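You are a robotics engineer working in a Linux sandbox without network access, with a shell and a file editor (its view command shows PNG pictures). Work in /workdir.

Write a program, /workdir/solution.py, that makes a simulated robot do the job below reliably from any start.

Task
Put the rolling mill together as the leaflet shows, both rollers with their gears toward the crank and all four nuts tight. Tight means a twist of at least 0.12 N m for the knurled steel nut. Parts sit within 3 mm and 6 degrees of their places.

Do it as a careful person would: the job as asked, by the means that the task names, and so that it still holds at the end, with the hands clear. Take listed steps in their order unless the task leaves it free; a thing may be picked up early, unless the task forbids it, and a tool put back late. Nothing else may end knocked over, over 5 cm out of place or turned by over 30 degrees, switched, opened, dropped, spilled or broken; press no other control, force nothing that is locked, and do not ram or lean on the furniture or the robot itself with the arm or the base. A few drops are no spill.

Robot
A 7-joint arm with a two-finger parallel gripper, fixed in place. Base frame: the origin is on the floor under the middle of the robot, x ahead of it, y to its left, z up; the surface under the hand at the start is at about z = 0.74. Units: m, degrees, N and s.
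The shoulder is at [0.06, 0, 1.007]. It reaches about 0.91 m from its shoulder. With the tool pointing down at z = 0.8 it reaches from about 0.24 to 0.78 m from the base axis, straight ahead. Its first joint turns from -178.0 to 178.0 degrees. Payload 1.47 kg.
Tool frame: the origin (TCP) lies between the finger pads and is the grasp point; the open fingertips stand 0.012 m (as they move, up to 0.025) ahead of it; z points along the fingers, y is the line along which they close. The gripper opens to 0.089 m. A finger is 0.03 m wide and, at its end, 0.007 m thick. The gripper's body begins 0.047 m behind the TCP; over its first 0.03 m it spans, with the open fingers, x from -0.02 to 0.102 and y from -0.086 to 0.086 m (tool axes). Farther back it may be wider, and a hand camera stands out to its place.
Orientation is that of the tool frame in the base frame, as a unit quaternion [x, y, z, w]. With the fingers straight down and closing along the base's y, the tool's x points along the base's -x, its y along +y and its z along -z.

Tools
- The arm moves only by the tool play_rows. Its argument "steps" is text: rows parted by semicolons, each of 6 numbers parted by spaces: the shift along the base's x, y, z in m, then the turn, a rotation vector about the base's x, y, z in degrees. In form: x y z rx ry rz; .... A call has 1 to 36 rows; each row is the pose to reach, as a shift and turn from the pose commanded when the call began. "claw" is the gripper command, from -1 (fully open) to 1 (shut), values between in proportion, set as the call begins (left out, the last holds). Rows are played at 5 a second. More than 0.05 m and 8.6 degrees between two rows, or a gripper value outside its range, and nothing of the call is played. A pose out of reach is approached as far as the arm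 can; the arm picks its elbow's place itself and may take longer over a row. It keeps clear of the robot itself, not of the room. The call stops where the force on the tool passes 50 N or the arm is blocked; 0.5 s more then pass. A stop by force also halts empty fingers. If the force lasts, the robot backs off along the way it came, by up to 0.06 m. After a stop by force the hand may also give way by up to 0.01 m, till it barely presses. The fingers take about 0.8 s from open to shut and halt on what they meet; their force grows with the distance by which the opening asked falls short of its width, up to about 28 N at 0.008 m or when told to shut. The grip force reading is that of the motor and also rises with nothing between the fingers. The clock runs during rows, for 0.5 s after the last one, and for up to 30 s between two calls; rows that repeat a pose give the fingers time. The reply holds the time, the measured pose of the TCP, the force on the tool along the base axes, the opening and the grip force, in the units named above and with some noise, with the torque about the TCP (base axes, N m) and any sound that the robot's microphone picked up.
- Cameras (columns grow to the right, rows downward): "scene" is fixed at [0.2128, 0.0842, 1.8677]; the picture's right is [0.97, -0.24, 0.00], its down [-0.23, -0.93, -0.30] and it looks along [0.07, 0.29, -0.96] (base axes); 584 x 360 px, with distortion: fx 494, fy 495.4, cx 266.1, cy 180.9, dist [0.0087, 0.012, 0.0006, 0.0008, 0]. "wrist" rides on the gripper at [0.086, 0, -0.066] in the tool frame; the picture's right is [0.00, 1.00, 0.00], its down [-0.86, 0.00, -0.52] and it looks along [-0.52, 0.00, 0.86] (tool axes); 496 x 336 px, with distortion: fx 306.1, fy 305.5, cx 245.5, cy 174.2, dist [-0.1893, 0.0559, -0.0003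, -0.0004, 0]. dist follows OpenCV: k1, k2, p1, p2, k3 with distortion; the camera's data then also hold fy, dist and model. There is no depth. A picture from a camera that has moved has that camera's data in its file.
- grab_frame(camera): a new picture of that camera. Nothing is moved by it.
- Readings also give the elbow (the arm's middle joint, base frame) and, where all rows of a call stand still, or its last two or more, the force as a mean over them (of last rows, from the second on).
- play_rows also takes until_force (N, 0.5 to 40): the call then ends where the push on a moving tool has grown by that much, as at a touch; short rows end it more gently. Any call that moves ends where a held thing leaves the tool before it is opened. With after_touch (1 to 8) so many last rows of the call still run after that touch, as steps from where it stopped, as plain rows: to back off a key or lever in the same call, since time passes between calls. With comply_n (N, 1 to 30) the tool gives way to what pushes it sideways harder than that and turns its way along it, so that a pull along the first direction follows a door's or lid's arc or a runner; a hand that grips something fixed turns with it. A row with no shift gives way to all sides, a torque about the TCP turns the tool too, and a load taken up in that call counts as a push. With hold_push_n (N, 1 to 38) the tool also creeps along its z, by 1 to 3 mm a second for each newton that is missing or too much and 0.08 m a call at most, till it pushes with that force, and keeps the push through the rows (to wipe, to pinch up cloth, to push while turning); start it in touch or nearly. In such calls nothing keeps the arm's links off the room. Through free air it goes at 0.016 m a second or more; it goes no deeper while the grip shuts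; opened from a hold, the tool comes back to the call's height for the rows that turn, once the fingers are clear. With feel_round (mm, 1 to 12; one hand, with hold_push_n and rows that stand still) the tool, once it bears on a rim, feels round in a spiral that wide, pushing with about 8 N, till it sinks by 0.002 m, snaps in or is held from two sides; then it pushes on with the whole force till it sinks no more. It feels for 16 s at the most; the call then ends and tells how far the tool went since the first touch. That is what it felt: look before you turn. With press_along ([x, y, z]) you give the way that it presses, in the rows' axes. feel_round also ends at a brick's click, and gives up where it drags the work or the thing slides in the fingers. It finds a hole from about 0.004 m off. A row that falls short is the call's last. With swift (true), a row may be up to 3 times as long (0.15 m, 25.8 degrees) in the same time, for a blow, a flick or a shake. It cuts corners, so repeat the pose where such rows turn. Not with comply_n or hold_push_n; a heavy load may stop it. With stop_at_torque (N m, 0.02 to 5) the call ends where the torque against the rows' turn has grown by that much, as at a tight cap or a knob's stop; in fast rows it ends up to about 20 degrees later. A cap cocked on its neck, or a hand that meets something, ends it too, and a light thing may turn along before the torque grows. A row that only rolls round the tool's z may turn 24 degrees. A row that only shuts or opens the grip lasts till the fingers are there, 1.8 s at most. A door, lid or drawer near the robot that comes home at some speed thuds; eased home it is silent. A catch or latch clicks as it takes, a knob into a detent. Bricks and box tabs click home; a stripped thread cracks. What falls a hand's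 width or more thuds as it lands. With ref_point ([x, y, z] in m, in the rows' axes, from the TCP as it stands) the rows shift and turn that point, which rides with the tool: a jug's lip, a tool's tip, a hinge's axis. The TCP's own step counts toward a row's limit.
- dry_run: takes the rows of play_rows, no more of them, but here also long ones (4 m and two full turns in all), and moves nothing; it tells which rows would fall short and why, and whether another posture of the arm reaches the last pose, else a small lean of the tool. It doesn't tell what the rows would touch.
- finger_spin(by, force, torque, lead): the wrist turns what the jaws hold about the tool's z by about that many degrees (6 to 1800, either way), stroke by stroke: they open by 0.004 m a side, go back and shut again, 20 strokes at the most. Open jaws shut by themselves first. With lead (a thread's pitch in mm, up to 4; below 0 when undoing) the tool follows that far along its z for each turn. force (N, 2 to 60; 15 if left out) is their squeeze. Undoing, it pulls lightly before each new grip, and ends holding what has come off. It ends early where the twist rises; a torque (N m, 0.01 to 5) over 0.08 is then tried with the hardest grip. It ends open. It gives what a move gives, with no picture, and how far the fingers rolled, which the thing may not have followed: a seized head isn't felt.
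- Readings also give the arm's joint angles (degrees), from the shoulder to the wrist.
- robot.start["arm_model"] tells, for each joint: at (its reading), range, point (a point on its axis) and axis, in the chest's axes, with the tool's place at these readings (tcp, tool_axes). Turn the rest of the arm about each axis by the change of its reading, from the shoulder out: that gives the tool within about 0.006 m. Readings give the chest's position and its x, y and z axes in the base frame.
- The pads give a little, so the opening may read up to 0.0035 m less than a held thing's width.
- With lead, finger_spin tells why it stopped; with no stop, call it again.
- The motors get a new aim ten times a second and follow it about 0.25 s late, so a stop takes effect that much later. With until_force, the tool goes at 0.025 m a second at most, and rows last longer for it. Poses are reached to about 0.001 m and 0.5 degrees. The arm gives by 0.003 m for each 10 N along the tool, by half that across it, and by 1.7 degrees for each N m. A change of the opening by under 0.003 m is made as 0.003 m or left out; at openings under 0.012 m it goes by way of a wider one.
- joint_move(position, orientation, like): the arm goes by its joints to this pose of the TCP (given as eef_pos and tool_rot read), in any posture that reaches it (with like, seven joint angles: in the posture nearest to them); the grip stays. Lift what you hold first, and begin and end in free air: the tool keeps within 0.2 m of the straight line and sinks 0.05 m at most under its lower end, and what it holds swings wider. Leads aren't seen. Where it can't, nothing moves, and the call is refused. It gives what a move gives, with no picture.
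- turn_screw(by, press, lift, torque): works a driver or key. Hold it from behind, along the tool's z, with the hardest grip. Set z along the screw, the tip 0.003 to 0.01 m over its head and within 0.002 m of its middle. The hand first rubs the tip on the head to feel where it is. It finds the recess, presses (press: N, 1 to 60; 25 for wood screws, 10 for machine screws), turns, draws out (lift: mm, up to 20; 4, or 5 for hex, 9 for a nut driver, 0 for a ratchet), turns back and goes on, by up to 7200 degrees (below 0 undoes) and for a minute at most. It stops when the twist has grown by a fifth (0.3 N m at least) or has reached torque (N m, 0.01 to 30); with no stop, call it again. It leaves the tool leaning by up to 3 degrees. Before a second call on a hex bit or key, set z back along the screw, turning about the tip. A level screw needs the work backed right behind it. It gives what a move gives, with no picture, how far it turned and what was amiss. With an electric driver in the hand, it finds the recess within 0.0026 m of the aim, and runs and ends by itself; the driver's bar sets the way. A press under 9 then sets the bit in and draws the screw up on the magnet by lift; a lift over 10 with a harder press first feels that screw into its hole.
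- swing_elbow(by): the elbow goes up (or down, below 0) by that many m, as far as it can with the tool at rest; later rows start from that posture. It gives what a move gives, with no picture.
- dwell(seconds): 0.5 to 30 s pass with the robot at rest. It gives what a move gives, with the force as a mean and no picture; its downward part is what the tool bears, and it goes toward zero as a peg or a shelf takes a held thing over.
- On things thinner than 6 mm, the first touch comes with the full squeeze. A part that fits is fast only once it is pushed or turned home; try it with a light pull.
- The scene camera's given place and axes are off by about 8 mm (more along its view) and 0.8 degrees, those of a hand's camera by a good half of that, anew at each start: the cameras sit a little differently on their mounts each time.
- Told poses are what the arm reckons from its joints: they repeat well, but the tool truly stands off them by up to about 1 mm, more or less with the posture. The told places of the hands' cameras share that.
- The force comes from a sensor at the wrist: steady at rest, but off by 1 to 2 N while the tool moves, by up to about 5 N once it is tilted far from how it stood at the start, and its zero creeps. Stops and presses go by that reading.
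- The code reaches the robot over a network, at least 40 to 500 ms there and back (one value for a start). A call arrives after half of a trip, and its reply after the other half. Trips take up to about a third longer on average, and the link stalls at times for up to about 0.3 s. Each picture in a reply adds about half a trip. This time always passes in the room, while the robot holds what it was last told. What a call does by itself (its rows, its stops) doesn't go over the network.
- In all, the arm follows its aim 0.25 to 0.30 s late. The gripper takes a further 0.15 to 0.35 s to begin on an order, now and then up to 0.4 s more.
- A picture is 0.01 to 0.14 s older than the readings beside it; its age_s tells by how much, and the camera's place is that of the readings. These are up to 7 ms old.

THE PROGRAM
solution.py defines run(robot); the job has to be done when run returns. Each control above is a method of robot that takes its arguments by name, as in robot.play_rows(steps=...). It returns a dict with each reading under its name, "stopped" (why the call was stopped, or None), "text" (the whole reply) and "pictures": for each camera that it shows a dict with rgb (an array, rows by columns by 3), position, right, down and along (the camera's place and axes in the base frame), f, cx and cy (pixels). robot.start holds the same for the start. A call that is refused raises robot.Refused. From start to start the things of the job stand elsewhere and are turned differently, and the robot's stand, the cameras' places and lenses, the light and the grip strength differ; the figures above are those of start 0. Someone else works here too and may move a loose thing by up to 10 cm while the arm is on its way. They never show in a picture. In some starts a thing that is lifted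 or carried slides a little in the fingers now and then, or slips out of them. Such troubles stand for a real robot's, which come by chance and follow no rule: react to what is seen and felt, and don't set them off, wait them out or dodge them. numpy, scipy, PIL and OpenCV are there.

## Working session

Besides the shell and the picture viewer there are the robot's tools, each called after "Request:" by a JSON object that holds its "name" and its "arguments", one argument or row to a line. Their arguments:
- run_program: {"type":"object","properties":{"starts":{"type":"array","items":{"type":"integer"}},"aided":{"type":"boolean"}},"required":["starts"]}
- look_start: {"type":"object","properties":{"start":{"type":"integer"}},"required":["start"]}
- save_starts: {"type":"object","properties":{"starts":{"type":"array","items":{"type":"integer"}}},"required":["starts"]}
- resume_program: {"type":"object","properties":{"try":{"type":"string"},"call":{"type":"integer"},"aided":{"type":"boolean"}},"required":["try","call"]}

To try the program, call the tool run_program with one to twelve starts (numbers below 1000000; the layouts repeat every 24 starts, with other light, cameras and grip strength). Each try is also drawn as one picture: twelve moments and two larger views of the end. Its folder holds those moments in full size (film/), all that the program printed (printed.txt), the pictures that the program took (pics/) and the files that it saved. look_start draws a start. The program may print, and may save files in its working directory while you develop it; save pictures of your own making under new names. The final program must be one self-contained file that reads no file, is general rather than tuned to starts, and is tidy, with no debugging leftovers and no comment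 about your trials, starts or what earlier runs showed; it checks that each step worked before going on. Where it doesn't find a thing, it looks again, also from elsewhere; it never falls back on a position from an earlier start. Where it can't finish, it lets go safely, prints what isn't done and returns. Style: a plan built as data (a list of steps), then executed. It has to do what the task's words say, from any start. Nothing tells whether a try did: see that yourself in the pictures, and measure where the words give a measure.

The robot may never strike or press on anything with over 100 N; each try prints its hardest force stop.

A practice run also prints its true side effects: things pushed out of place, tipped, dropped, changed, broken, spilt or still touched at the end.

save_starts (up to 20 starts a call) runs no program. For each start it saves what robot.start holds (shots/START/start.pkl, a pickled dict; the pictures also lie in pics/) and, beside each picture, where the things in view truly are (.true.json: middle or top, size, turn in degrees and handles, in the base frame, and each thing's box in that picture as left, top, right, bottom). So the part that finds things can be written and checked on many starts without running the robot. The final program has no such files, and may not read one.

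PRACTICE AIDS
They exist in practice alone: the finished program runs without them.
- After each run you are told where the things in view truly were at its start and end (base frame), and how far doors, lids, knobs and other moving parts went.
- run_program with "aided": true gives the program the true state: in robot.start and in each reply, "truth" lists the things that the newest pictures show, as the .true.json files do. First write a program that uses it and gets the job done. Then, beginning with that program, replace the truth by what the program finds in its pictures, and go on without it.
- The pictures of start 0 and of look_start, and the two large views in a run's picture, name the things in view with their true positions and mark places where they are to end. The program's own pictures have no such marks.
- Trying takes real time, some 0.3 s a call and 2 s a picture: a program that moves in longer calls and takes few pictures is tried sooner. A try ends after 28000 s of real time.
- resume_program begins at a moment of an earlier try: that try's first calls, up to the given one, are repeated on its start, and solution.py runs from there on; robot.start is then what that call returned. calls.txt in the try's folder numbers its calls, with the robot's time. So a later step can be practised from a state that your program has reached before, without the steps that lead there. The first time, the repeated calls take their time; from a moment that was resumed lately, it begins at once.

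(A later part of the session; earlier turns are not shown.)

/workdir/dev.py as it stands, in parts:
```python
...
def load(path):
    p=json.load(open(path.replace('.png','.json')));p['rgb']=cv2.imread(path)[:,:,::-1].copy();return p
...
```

```bash
cd /workdir && cat src/s4_bench.py src/s5_arm.py src/s6_grasp.py
```

```text
# --------------------------------------------------------------------- what is on the bench

LIKELY = 0.5


@dataclass(eq=False)
class Part:
    kind: Kind
    pose: np.ndarray
    score: float = 1.0
    sharpness: float = 0.0

    @property
    def middle(self):
        return carry(self.pose, self.kind.middle)

    @property
    def thing(self):
        return self.kind.shape, self.pose

    def turned(self, degrees):
        return shift(self.middle) @ turn(Z, degrees) @ shift(-self.middle) @ self.pose

    @property
    def period(self):
        """The turn about the vertical after which the part looks the same."""
        return self.kind.symmetry if abs(self.pose[2, 2]) > 0.99 else 360


def covered(view, things):
    """The pixels that lie off the picture, on the hand or on one of the things."""
    mask = view.blind | grown(view.silhouette(*view.hand), 4)
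    for shape, pose in things:
        if view.sees(hull_of(shape, pose)):
            mask = mask | grown(view.silhouette(shape, pose), 2)
    return mask


class Bench:
    """The mill, the things that stand fixed round it, and the parts as they were last seen."""

    def __init__(self, mill):
        self.mill, self.level = mill, mill[2, 3]
        self.fixtures = [(MILL, mill)]
        self.fitted, self.loose = [], []

    def things(self, but=None):
        return self.fixtures + [part.thing for part in self.fitted + self.loose if part is not but]

    def find_leaflet(self, views):
        """Places the leaflet by the two corners on which it stands."""
        grid = np.stack(np.meshgrid(np.arange(-480, 400, 2.0), np.arange(110, 320, 2.0), 0), -1)[:, :, 0]
        votes = 0
        for view in views:
            votes += sample(np.where(covered(view, self.fixtures), 0, view.colours['paper'] - 0.5), view.pixels(grid, self.mill))
        paper = cv2.morphologyEx(np.uint8(votes > 0), cv2.MORPH_OPEN, np.ones((2, 2)))
        paper = cv2.morphologyEx(cv2.morphologyEx(paper, cv2.MORPH_CLOSE, np.ones((3, 3))), cv2.MORPH_OPEN, np.ones((3, 3)))
        count, labels, stats, _ = cv2.connectedComponentsWithStats(paper)
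        if count < 2:
            return False
        points = grid[labels == 1 + stats[1:, 4].argmax()]
        left, right = (points[(points @ (side, 1, 0)).argmin()] for side in (0.6, -0.6))
        sheet = self.mill @ shift((left + right) / 2) @ turn(Z, heading(right - left)) @ turn(X, -SHEET_LEAN)
        self.fixtures += [(SHEET, sheet), (SHEET_FOOT, sheet @ turn(X, SHEET_LEAN))]
        return True

    def support(self, kind, point):
        """The height from which a part at that place rests."""
        on_tray = kind is ROLLER and TRAY[0].distance(carry(inv(self.mill), point)[None] * (1, 1, 0))[0] <= 0
        return self.level + TRAY_LIFT * on_tray

    def settle(self, view, part, masked, play=8):
        """The resting part as the view shows it, near the pose that it has."""
        kind = part.kind
        turns = [0] if part.period < 90 else [0, -3, 3, -6, 6]
        _, pose = match(view, kind.patches, [part.turned(a) for a in turns], play, masked)
        near = [thing for thing in self.things(part) if norm(thing[1][:3, 3] - part.middle) < 250]
        pose, share = fit(view, kind.shape, pose, 'xy' if part.period < 90 else 'xyc', (4, 3, 2, 1.5),
                          colour=kind.colour, others=[view.hand] + near)
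        score, shown = agreement(view, kind.patches, pose, masked)
        sharpness = view.scale(part.middle) * (shown * np.cos(np.radians(view.slant(part.middle)))) ** 2
        return Part(kind, pose, score * min(1, shown / 0.8) * min(1, 0.5 + share), sharpness)

    def sight(self, view, kind, blob, masked):
        """The part of that kind which best explains a patch of its colour, or None."""
        play, area, middle = blob
        spot = view.on_level(middle, self.level + 10)
        if view.slant(spot) > 42:
            return None
        poses = []
        for rest in kind.rests:
            part = Part(kind, shift(spot[:2] - carry(rest, kind.middle)[:2], self.support(kind, spot)) @ rest)
            if 0.3 < area / max(view.silhouette(kind.patches[kind.colour], part.pose).sum(), 1) < 8:
                poses += [part.turned(yaw) for yaw in range(0, part.period - 5, 12)]
        score, pose = match(view, kind.patches, poses, play, masked)
        return self.settle(view, Part(kind, pose), masked) if score > 0.35 else None

    def update(self, view):
        """Finds the loose parts afresh wherever the view shows the table."""
        floor = view.on_level(np.dstack(np.indices(view.blind.shape)[::-1]), self.level)
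        masked = BENCH.excess(carry(inv(self.mill @ BENCH.frame), floor)).max(2) > 0
        masked |= covered(view, self.fixtures + [part.thing for part in self.fitted])
        doubted = [part for part in self.loose if view.sees(hull_of(*part.thing)) and view.slant(part.middle) < 40
                   and agreement(view, part.kind.patches, part.pose, masked)[1] > 0.8]
        self.loose = [part for part in self.loose if part not in doubted]
        for _ in range(2):
            rest = masked | covered(view, [part.thing for part in self.loose])
            found = [self.sight(view, kind, blob, rest) for kind in KINDS for blob in blobs(view, kind.colour, rest)]
            found = [part for part in found if part and part.score > LIKELY]
            self.admit(view, sorted(found, key=lambda part: (0.35 - part.score) * view.silhouette(*part.thing).sum()))
        for old in doubted:
            same = [part for part in self.loose if part.kind is old.kind and norm(part.middle - old.middle) < 6]
            if same and old.sharpness * old.score > same[0].sharpness * same[0].score:
                self.loose[self.loose.index(same[0])] = old
            elif not same and agreement(view, old.kind.patches, old.pose, masked)[0] > 0.3 and old.score > 0.7:
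                self.admit(view, [old])

    def admit(self, view, parts):
        """Adds those of the parts, in their order, that don't lie where another one does."""
        for part in parts:
            inside = view.silhouette(*part.thing) > 0
            taken = sum(view.silhouette(*other.thing) for other in self.loose if norm(other.middle - part.middle) < 100)
            if (inside * taken > 0).sum() < 0.3 * inside.sum():
                self.loose.append(part)


# ----------------------------------------------------------------------------- the arm

class Setback(Exception):
    """Something didn't work; it may be tried again."""


class Linkage:
    """The arm's kinematics, with its third joint kept at zero."""

    def __init__(self, start):
        model = start['arm_model']
        chest = pose_of(1000 * np.array(start['chest position']), np.array(start['chest axes']).T)
        self.told = np.array(model['at'])
        self.limits = np.array(model['range']) + (7, -7)
        self.limits[3], self.limits[5, 0] = (43, 160), 12
        self.points = carry(chest, 1000 * np.array(model['point']))
        self.axes = np.array(model['axis']) @ chest[:3, :3].T
        self.axes /= norm(self.axes, axis=1, keepdims=True)
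        self.tool = chest @ pose_of(1000 * np.array(model['tcp']), Rotation.from_matrix(np.array(model['tool_axes']).T).as_matrix())
        self.shoulder = self.points[1]

    def forward(self, angles):
        """The tool's pose, and a point and the axis of each joint."""
        pose, points, axes = np.eye(4), [], []
        for point, axis, angle in zip(self.points, self.axes, angles - self.told):
            points.append(carry(pose, point))
            axes.append(pose[:3, :3] @ axis)
            step = turn(axis, angle)
            step[:3, 3] = point - step[:3, :3] @ point
            pose = pose @ step
        return pose @ self.tool, np.array(points), np.array(axes)

    def solve(self, target):
        """Joint angles that reach the pose with room to spare, or None."""
        wrist = carry(target, -250 * Z) - self.shoulder
        if norm(wrist) > 730:
            return None
        angles = np.array([heading(wrist), 20, 0, 90, 0, 70, 0])
        angles[6] = heading(self.forward(angles)[0][:3, :3].T @ target[:3, 0])
        for _ in range(25):
            pose, points, axes = self.forward(angles)
            error = np.r_[target[:3, 3] - pose[:3, 3], 5 * rotation_vector(target @ inv(pose))]
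            if norm(error) < 0.2:
                angles = (angles + 180) % 360 - 180
                return angles if ((angles > self.limits[:, 0]) & (angles < self.limits[:, 1])).all() else None
            slopes = np.r_[np.radians(np.cross(axes, pose[:3, 3] - points)).T, 5 * axes.T] * (np.arange(7) != 2)
            change = slopes.T @ np.linalg.solve(slopes @ slopes.T + 0.02 * np.eye(6), error)
            angles = angles + change * min(1, 25 / abs(change).max())
        return None


class Arm:
    """Moves the tool and the jaws, and takes the wrist camera's pictures."""

    def __init__(self, robot):
        self.robot = robot
        self.linkage = Linkage(robot.start)
        self.read(robot.start)
        self.mounts, self.correction, self.wood = [], np.eye(4), None

    def read(self, reply):
        self.reply = reply
        self.pose = pose_of(1000 * np.array(reply['eef_pos']), Rotation.from_quat(reply['tool_rot']).as_matrix())
        self.angles = np.array(reply['joint angles'])
        self.width = 1000 * reply['width']

    def play(self, poses, **options):
        rows = [np.r_[(pose[:3, 3] - self.pose[:3, 3]) / 1000, rotation_vector(pose @ inv(self.pose))] for pose in poses]
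        self.read(self.robot.play_rows(steps=';'.join(' '.join(f'{x:.5f}' for x in row) for row in rows), **options))
        return not self.reply['stopped'] and 'out of reach' not in self.reply['text']

    def follow(self, path, step=38, opening=None, **options):
        """Goes through the poses, `step` mm to a row at most. Tells whether it got to the last."""
        if opening:
            options['claw'] = 1 - opening / 44.5
        poses = [self.pose]
        for end in path:
            start = poses[-1]
            way, swing = end[:3, 3] - start[:3, 3], rotation_vector(end @ inv(start))
            count = int(max(norm(way) / step, norm(swing) / 7)) + 1
            poses += [pose_of(start[:3, 3] + way * t, (turn(swing, t) @ start)[:3, :3])
                      for t in np.arange(1, count + 1) / count]
        poses = poses[1:]
        while poses:
            count = min(len(poses), 34)
            while norm(rotation_vector(poses[count - 1] @ inv(self.pose))) > 150 or count > 22 and len(path) > 1:
                count -= 1
            if not self.play(poses[:count] + [poses[count - 1]], **options):
                return False
            poses = poses[count:]
        return True

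    def go(self, *path, **options):
        if not self.follow(path, **options):
            raise Setback('the arm was stopped: ' + (self.reply['stopped'] or 'out of reach'))

    def aim(self, pose):
        """Goes to a pose in free air and takes up what error is left."""
        for _ in range(3):
            if norm(pose[:3, 3] - self.pose[:3, 3]) > 0.2 or norm(rotation_vector(pose @ inv(self.pose))) > 0.2:
                self.go(pose)

    def touches(self, pose, force, step):
        """Moves toward a pose till the push has grown by that force. Tells whether it did."""
        return not self.follow([pose], step, until_force=force)

    def set_jaws(self, opening):
        self.play([self.pose], claw=1 - opening / 44.5)

    def look(self):
        picture = self.robot.grab_frame(camera='wrist')['pictures']['wrist']
        view = View(picture, self.correction, self.wood)
        self.mounts.append(inv(self.pose) @ view.told)
        mounts = np.array(self.mounts)
        mount = pose_of(np.median(mounts[:, :3, 3], axis=0), Rotation.from_matrix(mounts[:, :3, :3]).mean().as_matrix())
        self.pose = view.told @ inv(mount)
        view.hand = jaws(round(self.width)), self.pose
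        return view


# ---------------------------------------------------------------------- choosing a grasp

SAFE_HEIGHT = 168


@dataclass(eq=False)
class Grasp:
    """The tool's pose in a part's frame, and the jaws' width when shut and when open."""
    tool: np.ndarray
    width: float
    opening: float
    cost: float


@dataclass(eq=False)
class Stance:
    """Where the tool takes or leaves a part, and where it waits before and after."""
    part: np.ndarray
    tool: np.ndarray
    hover: np.ndarray
    cost: float


@functools.cache
def grasps_of(kind):
    """All sound ways to hold a kind of part: from any side, deep or shallow, on or off its middle."""
    own = Space([(kind.shape, np.eye(4))])
    grasps = []
    for rank, grip in enumerate(kind.grips):
        patch = Box(*zip(grip.low, grip.high))
        points, tip = patch.skin(1), fingertip(grip.width)
        above = pose_of(patch.frame[:3, 3], np.array([np.cross(Z, grip.axis), grip.axis, -Z]).T)
        for angle, aside, deep in itertools.product(range(0, 360, 15), (0, -5, 5, -12, 12, -25, 25), (-8, -3, 0, 2, 4, 6, 9, 12)):
            tool = above @ turn(Y, angle) @ shift(aside, 0, deep - tip)
            held = carry(inv(tool), points)[:, ::2] - (0, tip)
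            held = held[(abs(held[:, 0]) < 14.5) & (held[:, 1] < -0.5) & (held[:, 1] > -32)]
            if len(held) == 0 or norm(np.ptp(held, axis=0)) < 4.5 or held[:, 1].min() > -4:
                continue
            lever = norm(carry(inv(tool), kind.middle)[::2] - (0, tip) - held.mean(0))
            cost = 1.5 * bool(rank) + 12 / norm(np.ptp(held, axis=0)) + 8 / -held[:, 1].min() + (lever / 18) ** 2 + abs(aside) / 25
            opening = min(grip.width + max(8, 0.3 * grip.width), 88)
            if own.clearance(jaws(opening), tool @ shift(0, 0, tip - fingertip(opening))) > 1:
                grasps += [Grasp(tool, grip.width, opening, cost), Grasp(tool, grip.width, grip.width + 4.5, cost + 2)]
    return grasps


class Space:
    """The surfaces of things, to keep clear of."""

    def __init__(self, things):
        self.tree = cKDTree(np.vstack([carry(pose, solid.cloud) for shape, pose in things for solid in shape]))

    def clearance(self, shape, pose, enough=8):
        least, back = enough, inv(pose)
        for solid in shape:
            near = self.tree.query_ball_point(carry(pose, solid.frame[:3, 3]), norm(solid.half) + least)
            if near:
                least = min(least, solid.distance(carry(back, self.tree.data[near])).min())
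            if least < -1:
                break
        return least


class Site:
    """A place where a part is taken from or put; it tells how the arm can hold the part there."""

    def __init__(self, kind, pose, space, level, linkage, on_mill=False):
        self.kind, self.space, self.level, self.linkage, self.on_mill = kind, space, level, linkage, on_mill
        self.poses = np.array([pose @ turn(Z, angle) for angle in range(0, 360, kind.symmetry)])
        self.stances = {}

    def guesses(self, grasp):
        """A least cost for each of the part's like poses, from the tool's lean and heading alone."""
        tools = self.poses @ grasp.tool
        lean = np.degrees(np.arccos(np.clip(-tools[:, 2, 2], -1, 1)))
        outward = (tools[:, :2, 3] - self.linkage.shoulder[:2]) / norm(tools[0, :2, 3] - self.linkage.shoulder[:2])
        lowest = (tools[:, 2, :3] @ hand_corners(grasp.width, grasp.opening).T).min(1) + tools[:, 2, 3]
        costs = (lean / 35) ** 2 + 8 * tools[:, 2, 1] ** 2 + 0.3 * (1 - (tools[:, :2, 0] * outward).sum(1))
        return np.where((lean < 92) & (lowest > self.level + 1.4), costs, np.inf)

    def stance(self, grasp):
        """The best stance for a grasp, or None."""
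        if grasp not in self.stances:
            best, guesses = None, self.guesses(grasp)
            for k in np.argsort(guesses):
                if guesses[k] >= (best.cost - 0.1 if best else np.inf):
                    break
                stance = self.try_stance(grasp, self.poses[k], guesses[k])
                if stance and (not best or stance.cost < best.cost):
                    best = stance
            self.stances[grasp] = best
        return self.stances[grasp]

    def try_stance(self, grasp, part, cost):
        hand = jaws(grasp.opening) + WRIST
        for drop in (0, 3, 6, 9, 12, 15) if self.on_mill and self.kind.slides else (0,):
            tool = shift(0, 0, drop) @ part @ grasp.tool
            room = self.space.clearance(hand, tool)
            if room > (1.5 if self.on_mill else 0.8):
                break
        else:
            return None
        angles = self.linkage.solve(tool)
        if angles is None:
            return None
        lowest = min(hull_of(hand, tool)[:, 2].min(), hull_of(self.kind.shape, part)[:, 2].min() + drop)
        for way in [Z] if self.on_mill or tool[2, 2] > -0.4 else [Z, tool[:3, 2] / tool[2, 2]]:
            hover = shift(way * (self.level + SAFE_HEIGHT - lowest)) @ tool
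            steps = [shift(way * rise) for rise in (8, 18, 30, 45, 65, 90, 120, 150) if rise < hover[2, 3] - tool[2, 3]]
            least = min(room, *(self.space.clearance(hand, step @ tool) for step in steps))
            if least > 0.8 and (self.on_mill or self.lifts_clear(part, steps)) and self.linkage.solve(hover) is not None:
                strain = max(abs(angles[6]) - 140, 0) / 30 + max(30 - angles[5], 0) / 20
                return Stance(part, tool, hover, cost + drop / 12 + strain + 3 * max(1 - least / 4, 0))
        return None

    def lifts_clear(self, part, steps):
        at_rest = min(self.space.clearance(self.kind.shape, shift(0, 0, 8) @ part) - 0.5, 1)
        return all(self.space.clearance(self.kind.shape, step @ part) > at_rest for step in steps)


@functools.cache
def hand_corners(width, opening):
    return hull_of(jaws(width) + jaws(opening) + WRIST, np.eye(4))


def transfer(source, target):
    """The cheapest grasp that suits both sites, as (cost, grasp), or None."""
    grasps = grasps_of(source.kind)
    bounds = [grasp.cost + source.guesses(grasp).min() + target.guesses(grasp).min() for grasp in grasps]
    best = None
    for k in np.argsort(bounds):
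        if bounds[k] >= (best[0] - 0.3 if best else np.inf):
            break
        if source.stance(grasps[k]) and target.stance(grasps[k]):
            cost = grasps[k].cost + source.stance(grasps[k]).cost + target.stance(grasps[k]).cost
            if not best or cost < best[0]:
                best = cost, grasps[k]
    return best
```

```bash
cd /workdir && cat dev.py t13.py t11.py t6.py solution.py; ls runs runs/008_start0 runs/008_start0/pics | head -80
```

```text
import glob,json,pickle,os,time,sys
import cv2
src=''.join(open(f).read() for f in sorted(glob.glob('/workdir/src/s[0-9]_*.py')))
exec(compile(src,'all.py','exec'))
np.set_printoptions(precision=2,suppress=True,linewidth=170)
def load(path):
    p=json.load(open(path.replace('.png','.json')));p['rgb']=cv2.imread(path)[:,:,::-1].copy();return p
def truth(s):
    out={}
    for f in glob.glob(f'/workdir/shots/{s}/pics/*.true.json'):
        t=json.load(open(f));t=t['things'] if isinstance(t,dict) else t
        for x in t: out[(x['name'],tuple(x.get('centre',x.get('top',[0]))))]=x
    return list(out.values())
def overlay(view,items,sc=2,roi=None,others=()):
    im=cv2.resize(np.clip(255*(view.rgb[:,:,::-1]/255.)**.8,0,255).astype(np.uint8),None,fx=sc,fy=sc,interpolation=cv2.INTER_CUBIC)
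    for so,T in items:
        keep=[s.crisp for s in so]
        for s in so:s.crisp=1
        uv=outline(view,so,T,others)[1]
        for s,k in zip(so,keep):s.crisp=k
        for p in (uv+.5)*sc-.5: cv2.circle(im,(int(round(p[0])),int(round(p[1]))),1 if sc>2.5 else 0,(255,0,255),-1)
    if roi is not None:
        x,y,w,h=[int(v*sc) for v in roi]; im=cv2.getRectSubPix(im,(w,h),(x,y))
    return im
def grid(ims,cols,out):
    H=max(i.shape[0] for i in ims);W=max(i.shape[1] for i in ims)
    ims=[cv2.copyMakeBorder(i,0,H-i.shape[0],0,W-i.shape[1],0) for i in ims]
    while len(ims)%cols: ims.append(ims[0]*0)
    cv2.imwrite(out,np.vstack([np.hstack(ims[i:i+cols]) for i in range(0,len(ims),cols)]))
def label(im,t,y=12):
    cv2.putText(im,str(t),(2,y),0,0.42,(0,255,255),1);return im
def show(T): return np.r_[T[:3,3],rotation_vector(T)]
MOUNT=pose_of((86,0,-66),Rotation.from_matrix(np.array([[0,1,0],[-.856,0,-.517],[-.517,0,.856]]).T).as_matrix())
def survey_views(s):
    M,cal=pickle.load(open('/workdir/cal.pkl','rb'))[s]
    fs=sorted(glob.glob(f'/workdir/runs/008_start{s}/pics/*_wrist.png'))[1:]
    wood=wood_colour(View(load(fs[2])).rgb)
    V=[View(load(f),cal,wood) for f in fs]
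    for v in V:
        v.tool=v.told@inv(MOUNT); v.hand=(jaws(89),v.tool)
    return M,V
def faces(obs,shape,reach=2,colour=None,pose_free=''):
    """obs: list of (view,pose,others). Offsets of each solid's faces (outward +), robust LS."""
    for i,so in enumerate(shape):
        A=[];b=[];W=[]
        for v,T,others in obs:
            keep=[s.crisp for s in shape]
            for s in shape:s.crisp=0
            so.crisp=1
            pts,px,n,w=outline(v,shape,T,others)
            for s,k in zip(shape,keep):s.crisp=k
            if len(pts)<3: continue
            off,cl=seek_edges(v,px,n,reach,colour,v.silhouette(shape,T) if colour else None)
            L=carry(so.back,pts);D=[]
            if isinstance(so,Box):
                for a in range(3):
                    for sg in(-1,1): D.append((abs(L[:,a]-sg*so.half[a])<1e-6)[:,None]*np.eye(3)[a]*sg)
            else:
                D=[L*(1,1,0)/so.half[0],(abs(L[:,2]+so.half[2])<1e-6)[:,None]*-Z,(abs(L[:,2]-so.half[2])<1e-6)[:,None]*Z,0*L+X,0*L+Y]
            A.append(np.array([((v.pixels(pts+.01*d@so.frame[:3,:3].T,T)-px)*n).sum(1)/.01 for d in D]).T);b.append(off);W.append(cl)
        if not A: continue
        A=np.vstack(A);b=np.concatenate(b);W=np.concatenate(W)
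        x=solve(A,b,W,reach/3,.3)
        print(' ',type(so).__name__,so.frame[:3,3],so.half,'d(-x+x-y+y-z+z)' if isinstance(so,Box) else 'd(r,bot,top,x,y)',x,'n',len(b),'res %.2f'%np.median(abs(b-A@x)))

NAMES={'tall bronze bearing':TALL_BEARING,'low brass bearing':LOW_BEARING,'dark bearing cap':CAP,'red spring':SPRING,'small brass gear':SMALL_GEAR,'large gear with handle':LARGE_GEAR,'green top bridge':BRIDGE,'steel roller':ROLLER}
from dev import *
PP=pickle.load(open('parts.pkl','rb'))
ORDER=[(TALL_BEARING,shift(x,0,24)) for x in(-45,45)]+[(ROLLER,shift(0,0,50)@LYING)]+[(SPRING,shift(x,y,50)) for x,y in POSTS]+[(LOW_BEARING,shift(x,0,70)) for x in(-45,45)]+[(ROLLER,shift(0,0,86)@LYING)]+[(CAP,shift(x,0,86)) for x in(-45,45)]+[(BRIDGE,shift(0,0,104))]+[(NUT,shift(x,y,124)) for x,y in POSTS]+[(SMALL_GEAR,shift(x,0,116)) for x in(-45,45)]+[(LARGE_GEAR,shift(0,0,116))]
t0=time.time();print([len(grasps_of(k)) for k in KINDS],time.time()-t0)
for s in [int(a) for a in sys.argv[1:]] or range(12):
    M,sheet,ps=PP[s];b=Bench(M);b.fixtures+=[(SHEET,sheet),(SHEET_FOOT,sheet@turn(X,28)),(TRAY,M)];b.loose=[Part(KINDS[k],T) for k,T in ps]
    L=Linkage(pickle.load(open(f'shots/{s}/start.pkl','rb')));msg=[];t0=time.time()
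    for kind,pl in ORDER:
        p=min([p for p in b.loose if p.kind is kind],key=lambda p:norm(p.middle[:2]-(60,0)))
        sp=Space(b.things(p));A=Site(kind,p.pose,sp,b.level,L);B=Site(kind,M@pl,sp,b.level,L,True);t1=time.time()
        r=transfer(A,B)
        if r:
            g=r[1];a,c=A.stance(g),B.stance(g)
            d='%s c%.1f w%d/%d lean%d/%d drop%d t%.1f'%(kind.name,r[0],g.width,g.opening,angle_between(-a.tool[:3,2],Z)*np.sign(a.tool[2,0]+1e-3)+.5,angle_between(-c.tool[:3,2],Z)*np.sign(c.tool[2,0]+1e-3)+.5,(c.tool@inv(g.tool))[2,3]-c.part[2,3]+.5,time.time()-t1)
            if r[0]>(9 if kind is NUT else 5) or len(sys.argv)==2: msg.append(d+(' %s'%carry(inv(g.tool),kind.middle).round() if len(sys.argv)==2 else ''))
        else: msg.append('NONE %s %s r%d pick=%s t%.1f'%(kind.name,carry(inv(M),p.middle).round()[:2],norm(p.middle[:2]-(60,0)),any(A.stance(g) for g in grasps_of(kind)),time.time()-t1))
        b.loose.remove(p);b.fitted.append(Part(kind,M@(shift(0,0,-8) if kind is NUT else np.eye(4))@pl))
    print(s,'%.0fs'%(time.time()-t0),*msg,sep='\n   ' if len(sys.argv)==2 else ' | ')
from dev import *
C=pickle.load(open('cal2.pkl','rb'))
for s in range(12):
    t0=time.time()
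    fs=sorted(glob.glob(f'runs/008_start{s}/pics/*_wrist.png'))[1:]
    P=[load(f) for f in fs];M0,c0=C[s]
    # the first overhead picture
    v=min((View(p) for p in P[8:]),key=lambda v:norm(v.pose[:2,3]-carry(M0,np.array([0,-130,0.]))[:2]))
    wood=wood_colour(v.rgb)
    V=[View(p,wood=wood) for p in P]
    for x in V+[v]: x.hand=(jaws(89),x.told@inv(MOUNT))
    v=V[2]
    masked=v.blind|grown(v.silhouette(*v.hand),12)
    region,area,mid=blobs(v,'green',masked)[0];spot=v.on_level(mid,760)
    sc,M=match(v,{'green':MILL_BASE},[shift(spot[:2],740)@turn(Z,a) for a in range(0,360,6)],region,masked)
    M,sh=fit(v,MILL,M,'xyc',(8,5,3),colour='green')
    e0=show(inv(M0)@M)
    (M,),sh=calibrate(V[:8],[(MILL_BASE,M)],(30,20,12,8),'green')
    e1=show(inv(M0)@M)
    (M,),sh=calibrate(V[:8],[(MILL,M)],(6,4,3,2,1.5))
    cal=inv(V[0].told)@V[0].pose
    print(s,wood.round(),'sc %.2f'%sc,e0[[0,1,5]],e1[[0,1,2,5]],'dM',show(inv(M0)@M)[[0,1,2,5]],'dcal',show(inv(c0)@cal),'%.2f %.1fs'%(sh,time.time()-t0))
from dev import *
out={}
for s in [int(a) for a in sys.argv[1:]] or range(12):
    M,V=survey_views(s);t0=time.time()
    b=Bench(M);b.find_leaflet(V[8:])
    for v in V[8:]+V[:8]: b.update(v)
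    left=list(b.loose);msg=[];err=[]
    for t in truth(s):
        k=NAMES[t['name']];c=np.array(t['centre'])*1000
        p=min([p for p in left if p.kind is k],key=lambda p:norm((p.middle-c)[:2]),default=None)
        if p is None or norm((p.middle-c)[:2])>10: msg.append(('MISS',k.name,carry(inv(M),c).round()));continue
        left.remove(p);e=norm((p.middle-c)[:2]);a=(heading(p.pose[:3,0])-t['yaw']+90)%180-90 if k.symmetry==180 else 0
        err.append(e)
        if e>3 or abs(a)>3 or p.score<.6: msg.append("%s %.1f %.0f %.2f;"%(k.name,e,a,p.score))
    print(s,'t',round(time.time()-t0,1),'err %.1f'%np.median(err),*msg,'| nuts',[round(float(p.score),2) for p in left if p.kind is NUT],'| extra',[(p.kind.name,carry(inv(M),p.middle).round(),round(float(p.score),2)) for p in left if p.kind is not NUT])
    out[s]=(M,b.fixtures[1][1],[(KINDS.index(p.kind),p.pose) for p in b.loose])
if len(out)==12: pickle.dump(out,open('parts.pkl','wb'))
import numpy as np, cv2
from scipy.spatial.transform import Rotation as Rot
CAM=np.array([0.086,0,-0.066]); CAL=np.array([-0.517,0,0.856])
def rz(a): return Rot.from_euler('z',a,degrees=True).as_matrix()
def ry(a): return Rot.from_euler('y',a,degrees=True).as_matrix()
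def rx(a): return Rot.from_euler('x',a,degrees=True).as_matrix()
def tool(yaw,tilt=0):
    "camera side toward yaw; tilt>0 lifts the camera side"
    return rz(yaw)@ry(-tilt)@np.diag([1.,-1,-1])
PTS=np.array([[.06,0,0],[.06,0,0],[.06,0,.293],[.1125,0,.293],[.035,0,.6355],[.035,0,.6355],[-.041,0,.7325]])+[0,0,1.007]
AX=np.array([[0,0,1],[0,1,0]]*4,float)[:7]; TCP0=np.array([-.041,0,.8823+1.007]); T0=np.diag([-1.,-1,1])
LO=np.array([-175,-116,-175,-3,-175,-95,-175.]);HI=np.array([175,118,175,181,175,178,175.])
def fk(q):
    R=np.eye(3);t=np.zeros(3);P=[];A=[]
    for i in range(7):
        P.append(R@PTS[i]+t);A.append(R@AX[i])
        c,s=np.cos(np.radians(q[i])),np.sin(np.radians(q[i]))
        Q=np.array([[c,-s,0],[s,c,0],[0,0,1]]) if i%2==0 else np.array([[c,0,s],[0,1,0],[-s,0,c]])
        t=t+R@(PTS[i]-Q@PTS[i]);R=R@Q
    return R@TCP0+t,R@T0,np.array(P),np.array(A)
def ik(p,R,q0=None):
    w=p-R[:,2]*0.247
    az=np.degrees(np.arctan2(w[1],w[0]-.06))
    if q0 is None:
        q=np.array([az,10,0,100,0,60,0.]); _,R1,_,_=fk(q)
        x=R1.T@R[:,0]; q[6]=np.degrees(np.arctan2(x[1],x[0]))
    else: q=np.array(q0,float)
    for it in range(80):
        p1,R1,P,A=fk(q)
        e=np.r_[p-p1,0.3*Rot.from_matrix(R@R1.T).as_rotvec()]
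        if np.linalg.norm(e)<1e-5: break
        J=np.r_[np.cross(A,p1-P).T,0.3*A.T]; J[:,2]=0
        d=np.degrees(J.T@np.linalg.solve(J@J.T+1e-4*np.eye(6),e)); q+=d*min(1,20/np.abs(d).max())
    q=(q+180)%360-180
    return q if np.linalg.norm(e)<1e-3 and (q>LO).all() and (q<HI).all() else None
class Arm:
    def __init__(s,robot):
        s.r=robot; s.last=robot.start; s.sync()
    def go(s,p,R=None,step=0.04,ang=8,hold=1,**kw):
        R=s.R if R is None else R
        p=np.array(p,float)
        while True:
            d=p-s.p; rv=Rot.from_matrix(R@s.R.T).as_rotvec(degrees=True)
            n=int(max(1,np.ceil(np.linalg.norm(d)/step),np.ceil(np.linalg.norm(rv)/ang)))
            m=min(n,33)
            rows=[np.r_[d,rv]*(i+1)/n for i in range(m)]
            rows+= [rows[-1]]*hold
            s.last=s.r.play_rows(steps=';'.join(' '.join('%.5f'%x for x in r) for r in rows),**kw)
            s.p=s.p+rows[-1][:3]; s.R=Rot.from_rotvec(rows[-1][3:],degrees=True).as_matrix()@s.R
            if s.last['stopped'] or 'out of reach' in s.last['text']:
                print('STOP',s.last['stopped'],s.last['text']); s.sync(); return s.last
            if m==n: return s.last
    def sync(s):
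        s.p=np.array(s.last['eef_pos']); s.R=Rot.from_quat(s.last['tool_rot']).as_matrix()
    def jm(s,p,R):
        q=ik(np.array(p),R)
        if q is None: print('no ik',p); return False
        try:
            s.last=s.r.joint_move(position=[float(x) for x in p],orientation=[float(x) for x in Rot.from_matrix(R).as_quat()],like=[float(x) for x in q])
        except s.r.Refused as e:
            print('refused',e); return False
        s.p=np.array(p,float); s.R=R
        print('jm',np.round(p,4),np.round(q,1),s.last['eef_pos'],s.last['joint angles'],s.last['clock'],s.last['stopped'])
        return True
    def lookpose(s,target,dist,yaw,tilt=0):
        R=tool(yaw,tilt)
        c=np.array(target)-R@CAL*dist
        return c-R@CAM,R
def run(robot):
    a=Arm(robot)
    th=robot.start['truth']
    if isinstance(th,dict): th=th.get('things',th)
    r=sorted([t for t in th if 'roller' in t['name']],key=lambda t:np.hypot(*t['centre'][:2]))[0]
    yaw=r['yaw']+2;R=rz(yaw-90);M=np.array([*r['centre'][:2],.74])-R@[.305,-.007,0]
    print('MILL',M[0],M[1],yaw-90)
    a.go(a.p+[0,0,.03],claw=-1)
    def shot(t,d,opts):
        for dl,tilt in opts:
            p,Rt=a.lookpose(M+R@t,d,yaw+dl,tilt)
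            q=ik(p,Rt)
            if q is not None and q[3]<165 and abs(q[6])<168 and a.jm(p,Rt):
                robot.grab_frame(camera='wrist');return
        print('none',t)
    for dl,d,tilt in [(135,.26,0),(90,.2,0),(90,.26,31),(30,.26,0),(-30,.26,0),(-90,.26,31),(-90,.2,0),(-135,.26,0)]:
        shot([0.01,0,.07 if d>.21 else .1],d,[(dl,tilt)])
    for u,w in [(.21,-.13),(.42,-.13),(.42,.11),(.21,.11),(0,.11),(-.21,.11),(-.42,.11),(-.42,-.13),(-.21,-.13),(0,-.13)]:
        shot([u,w,0],.33,[(0,31),(0,20),(0,10),(0,0)])
runs:
002_start1
003_start0
004_start0
005_start3
006_start3
007_start3
008_start0
008_start1
008_start10
008_start11
008_start2
008_start3
008_start4
008_start5
008_start6
008_start7
008_start8
008_start9

runs/008_start0:
calls.txt
film
film.png
pics
printed.txt
solution.py

runs/008_start0/pics:
000_scene.json
000_scene.png
000_wrist.json
000_wrist.png
003_wrist.json
003_wrist.png
006_wrist.json
006_wrist.png
008_wrist.json
008_wrist.png
010_wrist.json
010_wrist.png
013_wrist.json
013_wrist.png
016_wrist.json
016_wrist.png
018_wrist.json
018_wrist.png
020_wrist.json
020_wrist.png
023_wrist.json
023_wrist.png
025_wrist.json
025_wrist.png
027_wrist.json
027_wrist.png
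030_wrist.json
030_wrist.png
032_wrist.json
032_wrist.png
034_wrist.json
034_wrist.png
037_wrist.json
037_wrist.png
039_wrist.json
039_wrist.png
041_wrist.json
041_wrist.png
044_wrist.json
044_wrist.png
```

View /workdir/start0/pics/000_scene.png

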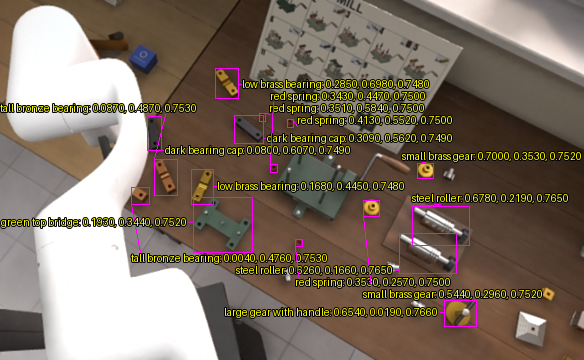

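View /workdir/start0/pics/000_wrist.png

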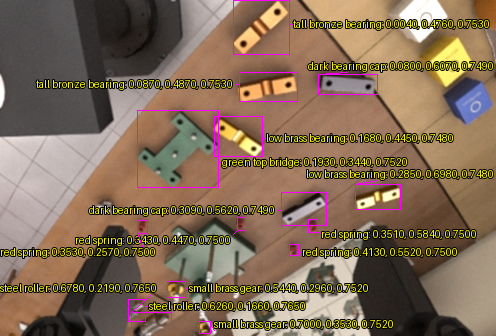

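```bash
cd /workdir && cat t10.py; python - <<'E'
import pickle
s=pickle.load(open('shots/0/start.pkl','rb'))
print(s.keys()); print(s['arm_model']['range']); print({k:v for k,v in s['pictures']['wrist'].items() if k!='rgb'})
E
tail -n 30 runs/007_start3/printed.txt | cut -c1-900; tail -3 runs/008_start0/calls.txt | cut -c1-200
```

```text
from dev import *
PP=pickle.load(open('parts.pkl','rb'))
om=[];of=[];ok={k:[] for k in KINDS}
pad=[Box((-15,15),(44.5,51.5),(-24,12)),Box((-15,15),(-51.5,-44.5),(-24,12))]
for s in range(12):
    M,V=survey_views(s)
    om+=[(v,M,[v.hand]) for v in V[:8]];of+=[(v,v.tool,()) for v in V[:8]]
    T,sh=fit([v for v in V[:1]],pad,V[0].tool,'xyz',axes=V[0].tool);print(s,'fingers',np.mean([show(inv(v.tool)@fit([v],pad,v.tool,'xyz',axes=v.tool,reaches=(6,4,3,2))[0])[:3] for v in V[:8]],0))
    if s==3:
        for l in pickle.load(open('runs/005_start3/log.pkl','rb'))[:34]:
            v=View(l['pic'],inv(V[0].told)@V[0].pose);v.tool=v.told@inv(MOUNT); v.hand=(jaws(89),v.tool);v.colours=colours_of(v.rgb,np.array([98.78,80.29,65.82]));V.append(v)
    for v in V: v.blind|=grown(v.silhouette(*v.hand),3)|(grown(v.silhouette(MILL,M),1)&False)
    parts=[(KINDS[k],T) for k,T in PP[s][2] if KINDS[k] is not ROLLER]+[(ROLLER,M@shift(300,w,25)@LYING) for w in(-7,67)]
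    for k,T in parts:
        T=T.copy();T[2,3]+=(M[2,3]-PP[s][0][2,3])*(k is not ROLLER)
        vs=[v for v in V if v.sees(hull_of(k.shape,T))]
        T,sh=fit(vs,k.shape,T,'xyc',colour=k.colour,others=[(MILL,M)],reaches=(3,2,1.5))
        if sh>.4: ok[k]+=[(v,T,[(MILL,M)]) for v in vs if s==3 or k not in(SPRING,NUT,SMALL_GEAR)]
    for v in V[:8]: v.blind=View(load('runs/008_start0/pics/003_wrist.png')).blind
print('mill');faces(om,MILL[:3]+MILL[6:],2)
print('pad');faces(of,pad,3)
for k in KINDS: print(k.name);faces(ok[k],k.shape[:5],2,k.colour)
dict_keys(['stopped', 'text', 'clock', 'eef_pos', 'tool_rot', 'wrist_force', 'ft_torque', 'width', 'grip_force', 'joint angles', 'elbow', 'chest position', 'chest axes', 'pictures', 'arm_model'])
[[-175.0, 175.0], [-116.0, 118.0], [-175.0, 175.0], [-3.0, 181.0], [-175.0, 175.0], [-95.0, 178.0], [-175.0, 175.0]]
{'position': array([-0.0272,  0.4569,  1.1836]), 'right': array([-1.9e-03,  1.0e+00, -9.0e-04]), 'down': array([0.856 , 0.0021, 0.517 ]), 'along': array([ 5.17e-01,  2.00e-04, -8.56e-01]), 'f': 306.1, 'cx': 245.5, 'cy': 174.2, 'fy': 305.5, 'dist': array([-0.1893,  0.0559, -0.0003, -0.0004,  0.    ]), 'model': 'radial', 'age_s': 0.037}
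clock: 211.5
eef_pos: [0.4862, -0.0246, 0.8931]
tool_rot: [0.956, -0.294, 0.001, 0.01]
wrist_force: [0.3, 0.0, 0.1]
mean force: [0.23, -0.15, -0.05]
ft_torque: [0.0, 0.05, 0.0]
width: 0.0317
grip_force: 0.1
joint angles: [-2.5, -2.4, -0.2, 132.6, -1.6, 50.0, 32.5]
elbow: [0.0998, -0.002, 1.302]
chest position: [-0.0002, -0.0, 1.007]
chest axes: [[1.0, 0.0, 0.0], [0.0, 1.0, 0.0], [0.0, 0.0, 1.0]]
fingers rolled: 703.0
strokes: 6
stopped: the twist at the wrist rose to the torque asked for ['stopped', 'text', 'clock', 'eef_pos', 'tool_rot', 'wrist_force', 'mean force', 'ft_torque', 'width', 'grip_force', 'joint angles', 'elbow', 'chest position', 'chest axes', 'fingers rolled', 'strokes', 'pictures']
clock: 223.8
eef_pos: [0.4862, -0.0248, 0.8931]
tool_rot: [0.947, -0.322, 0.002, 0.006]
wrist_force: [0.2, 0.1, 0.1]
mean force: [0.26, -0.01, 0.04]
ft_torque: [-0.01, 0.03, 0.01]
width: 0.032
grip_force: 0.1
joint angles: [-2.7, -2.6, -0.3, 132.9, -1.0, 49.6, 35.1]
elbow: [0.0988, -0.0019, 1.302]
chest position: [-0.0002, -0.0, 1.007]
chest axes: [[1.0, 0.0, 0.0], [0.0, 1.0, 0.0], [0.0, 0.0, 1.0]]
fingers rolled: 1.0
strokes: 2
stopped: the twist at the wrist rose to the torque asked for ['stopped', 'text', 'clock', 'eef_pos', 'tool_rot', 'wrist_force', 'mean force', 'ft_torque', 'width', 'grip_force', 'joint angles', 'elbow', 'chest position', 'chest axes', 'fingers rolled', 'strokes', 'pictures']
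35 42.5 s grab_frame
36 44.7 s joint_move
37 44.9 s grab_frame
```

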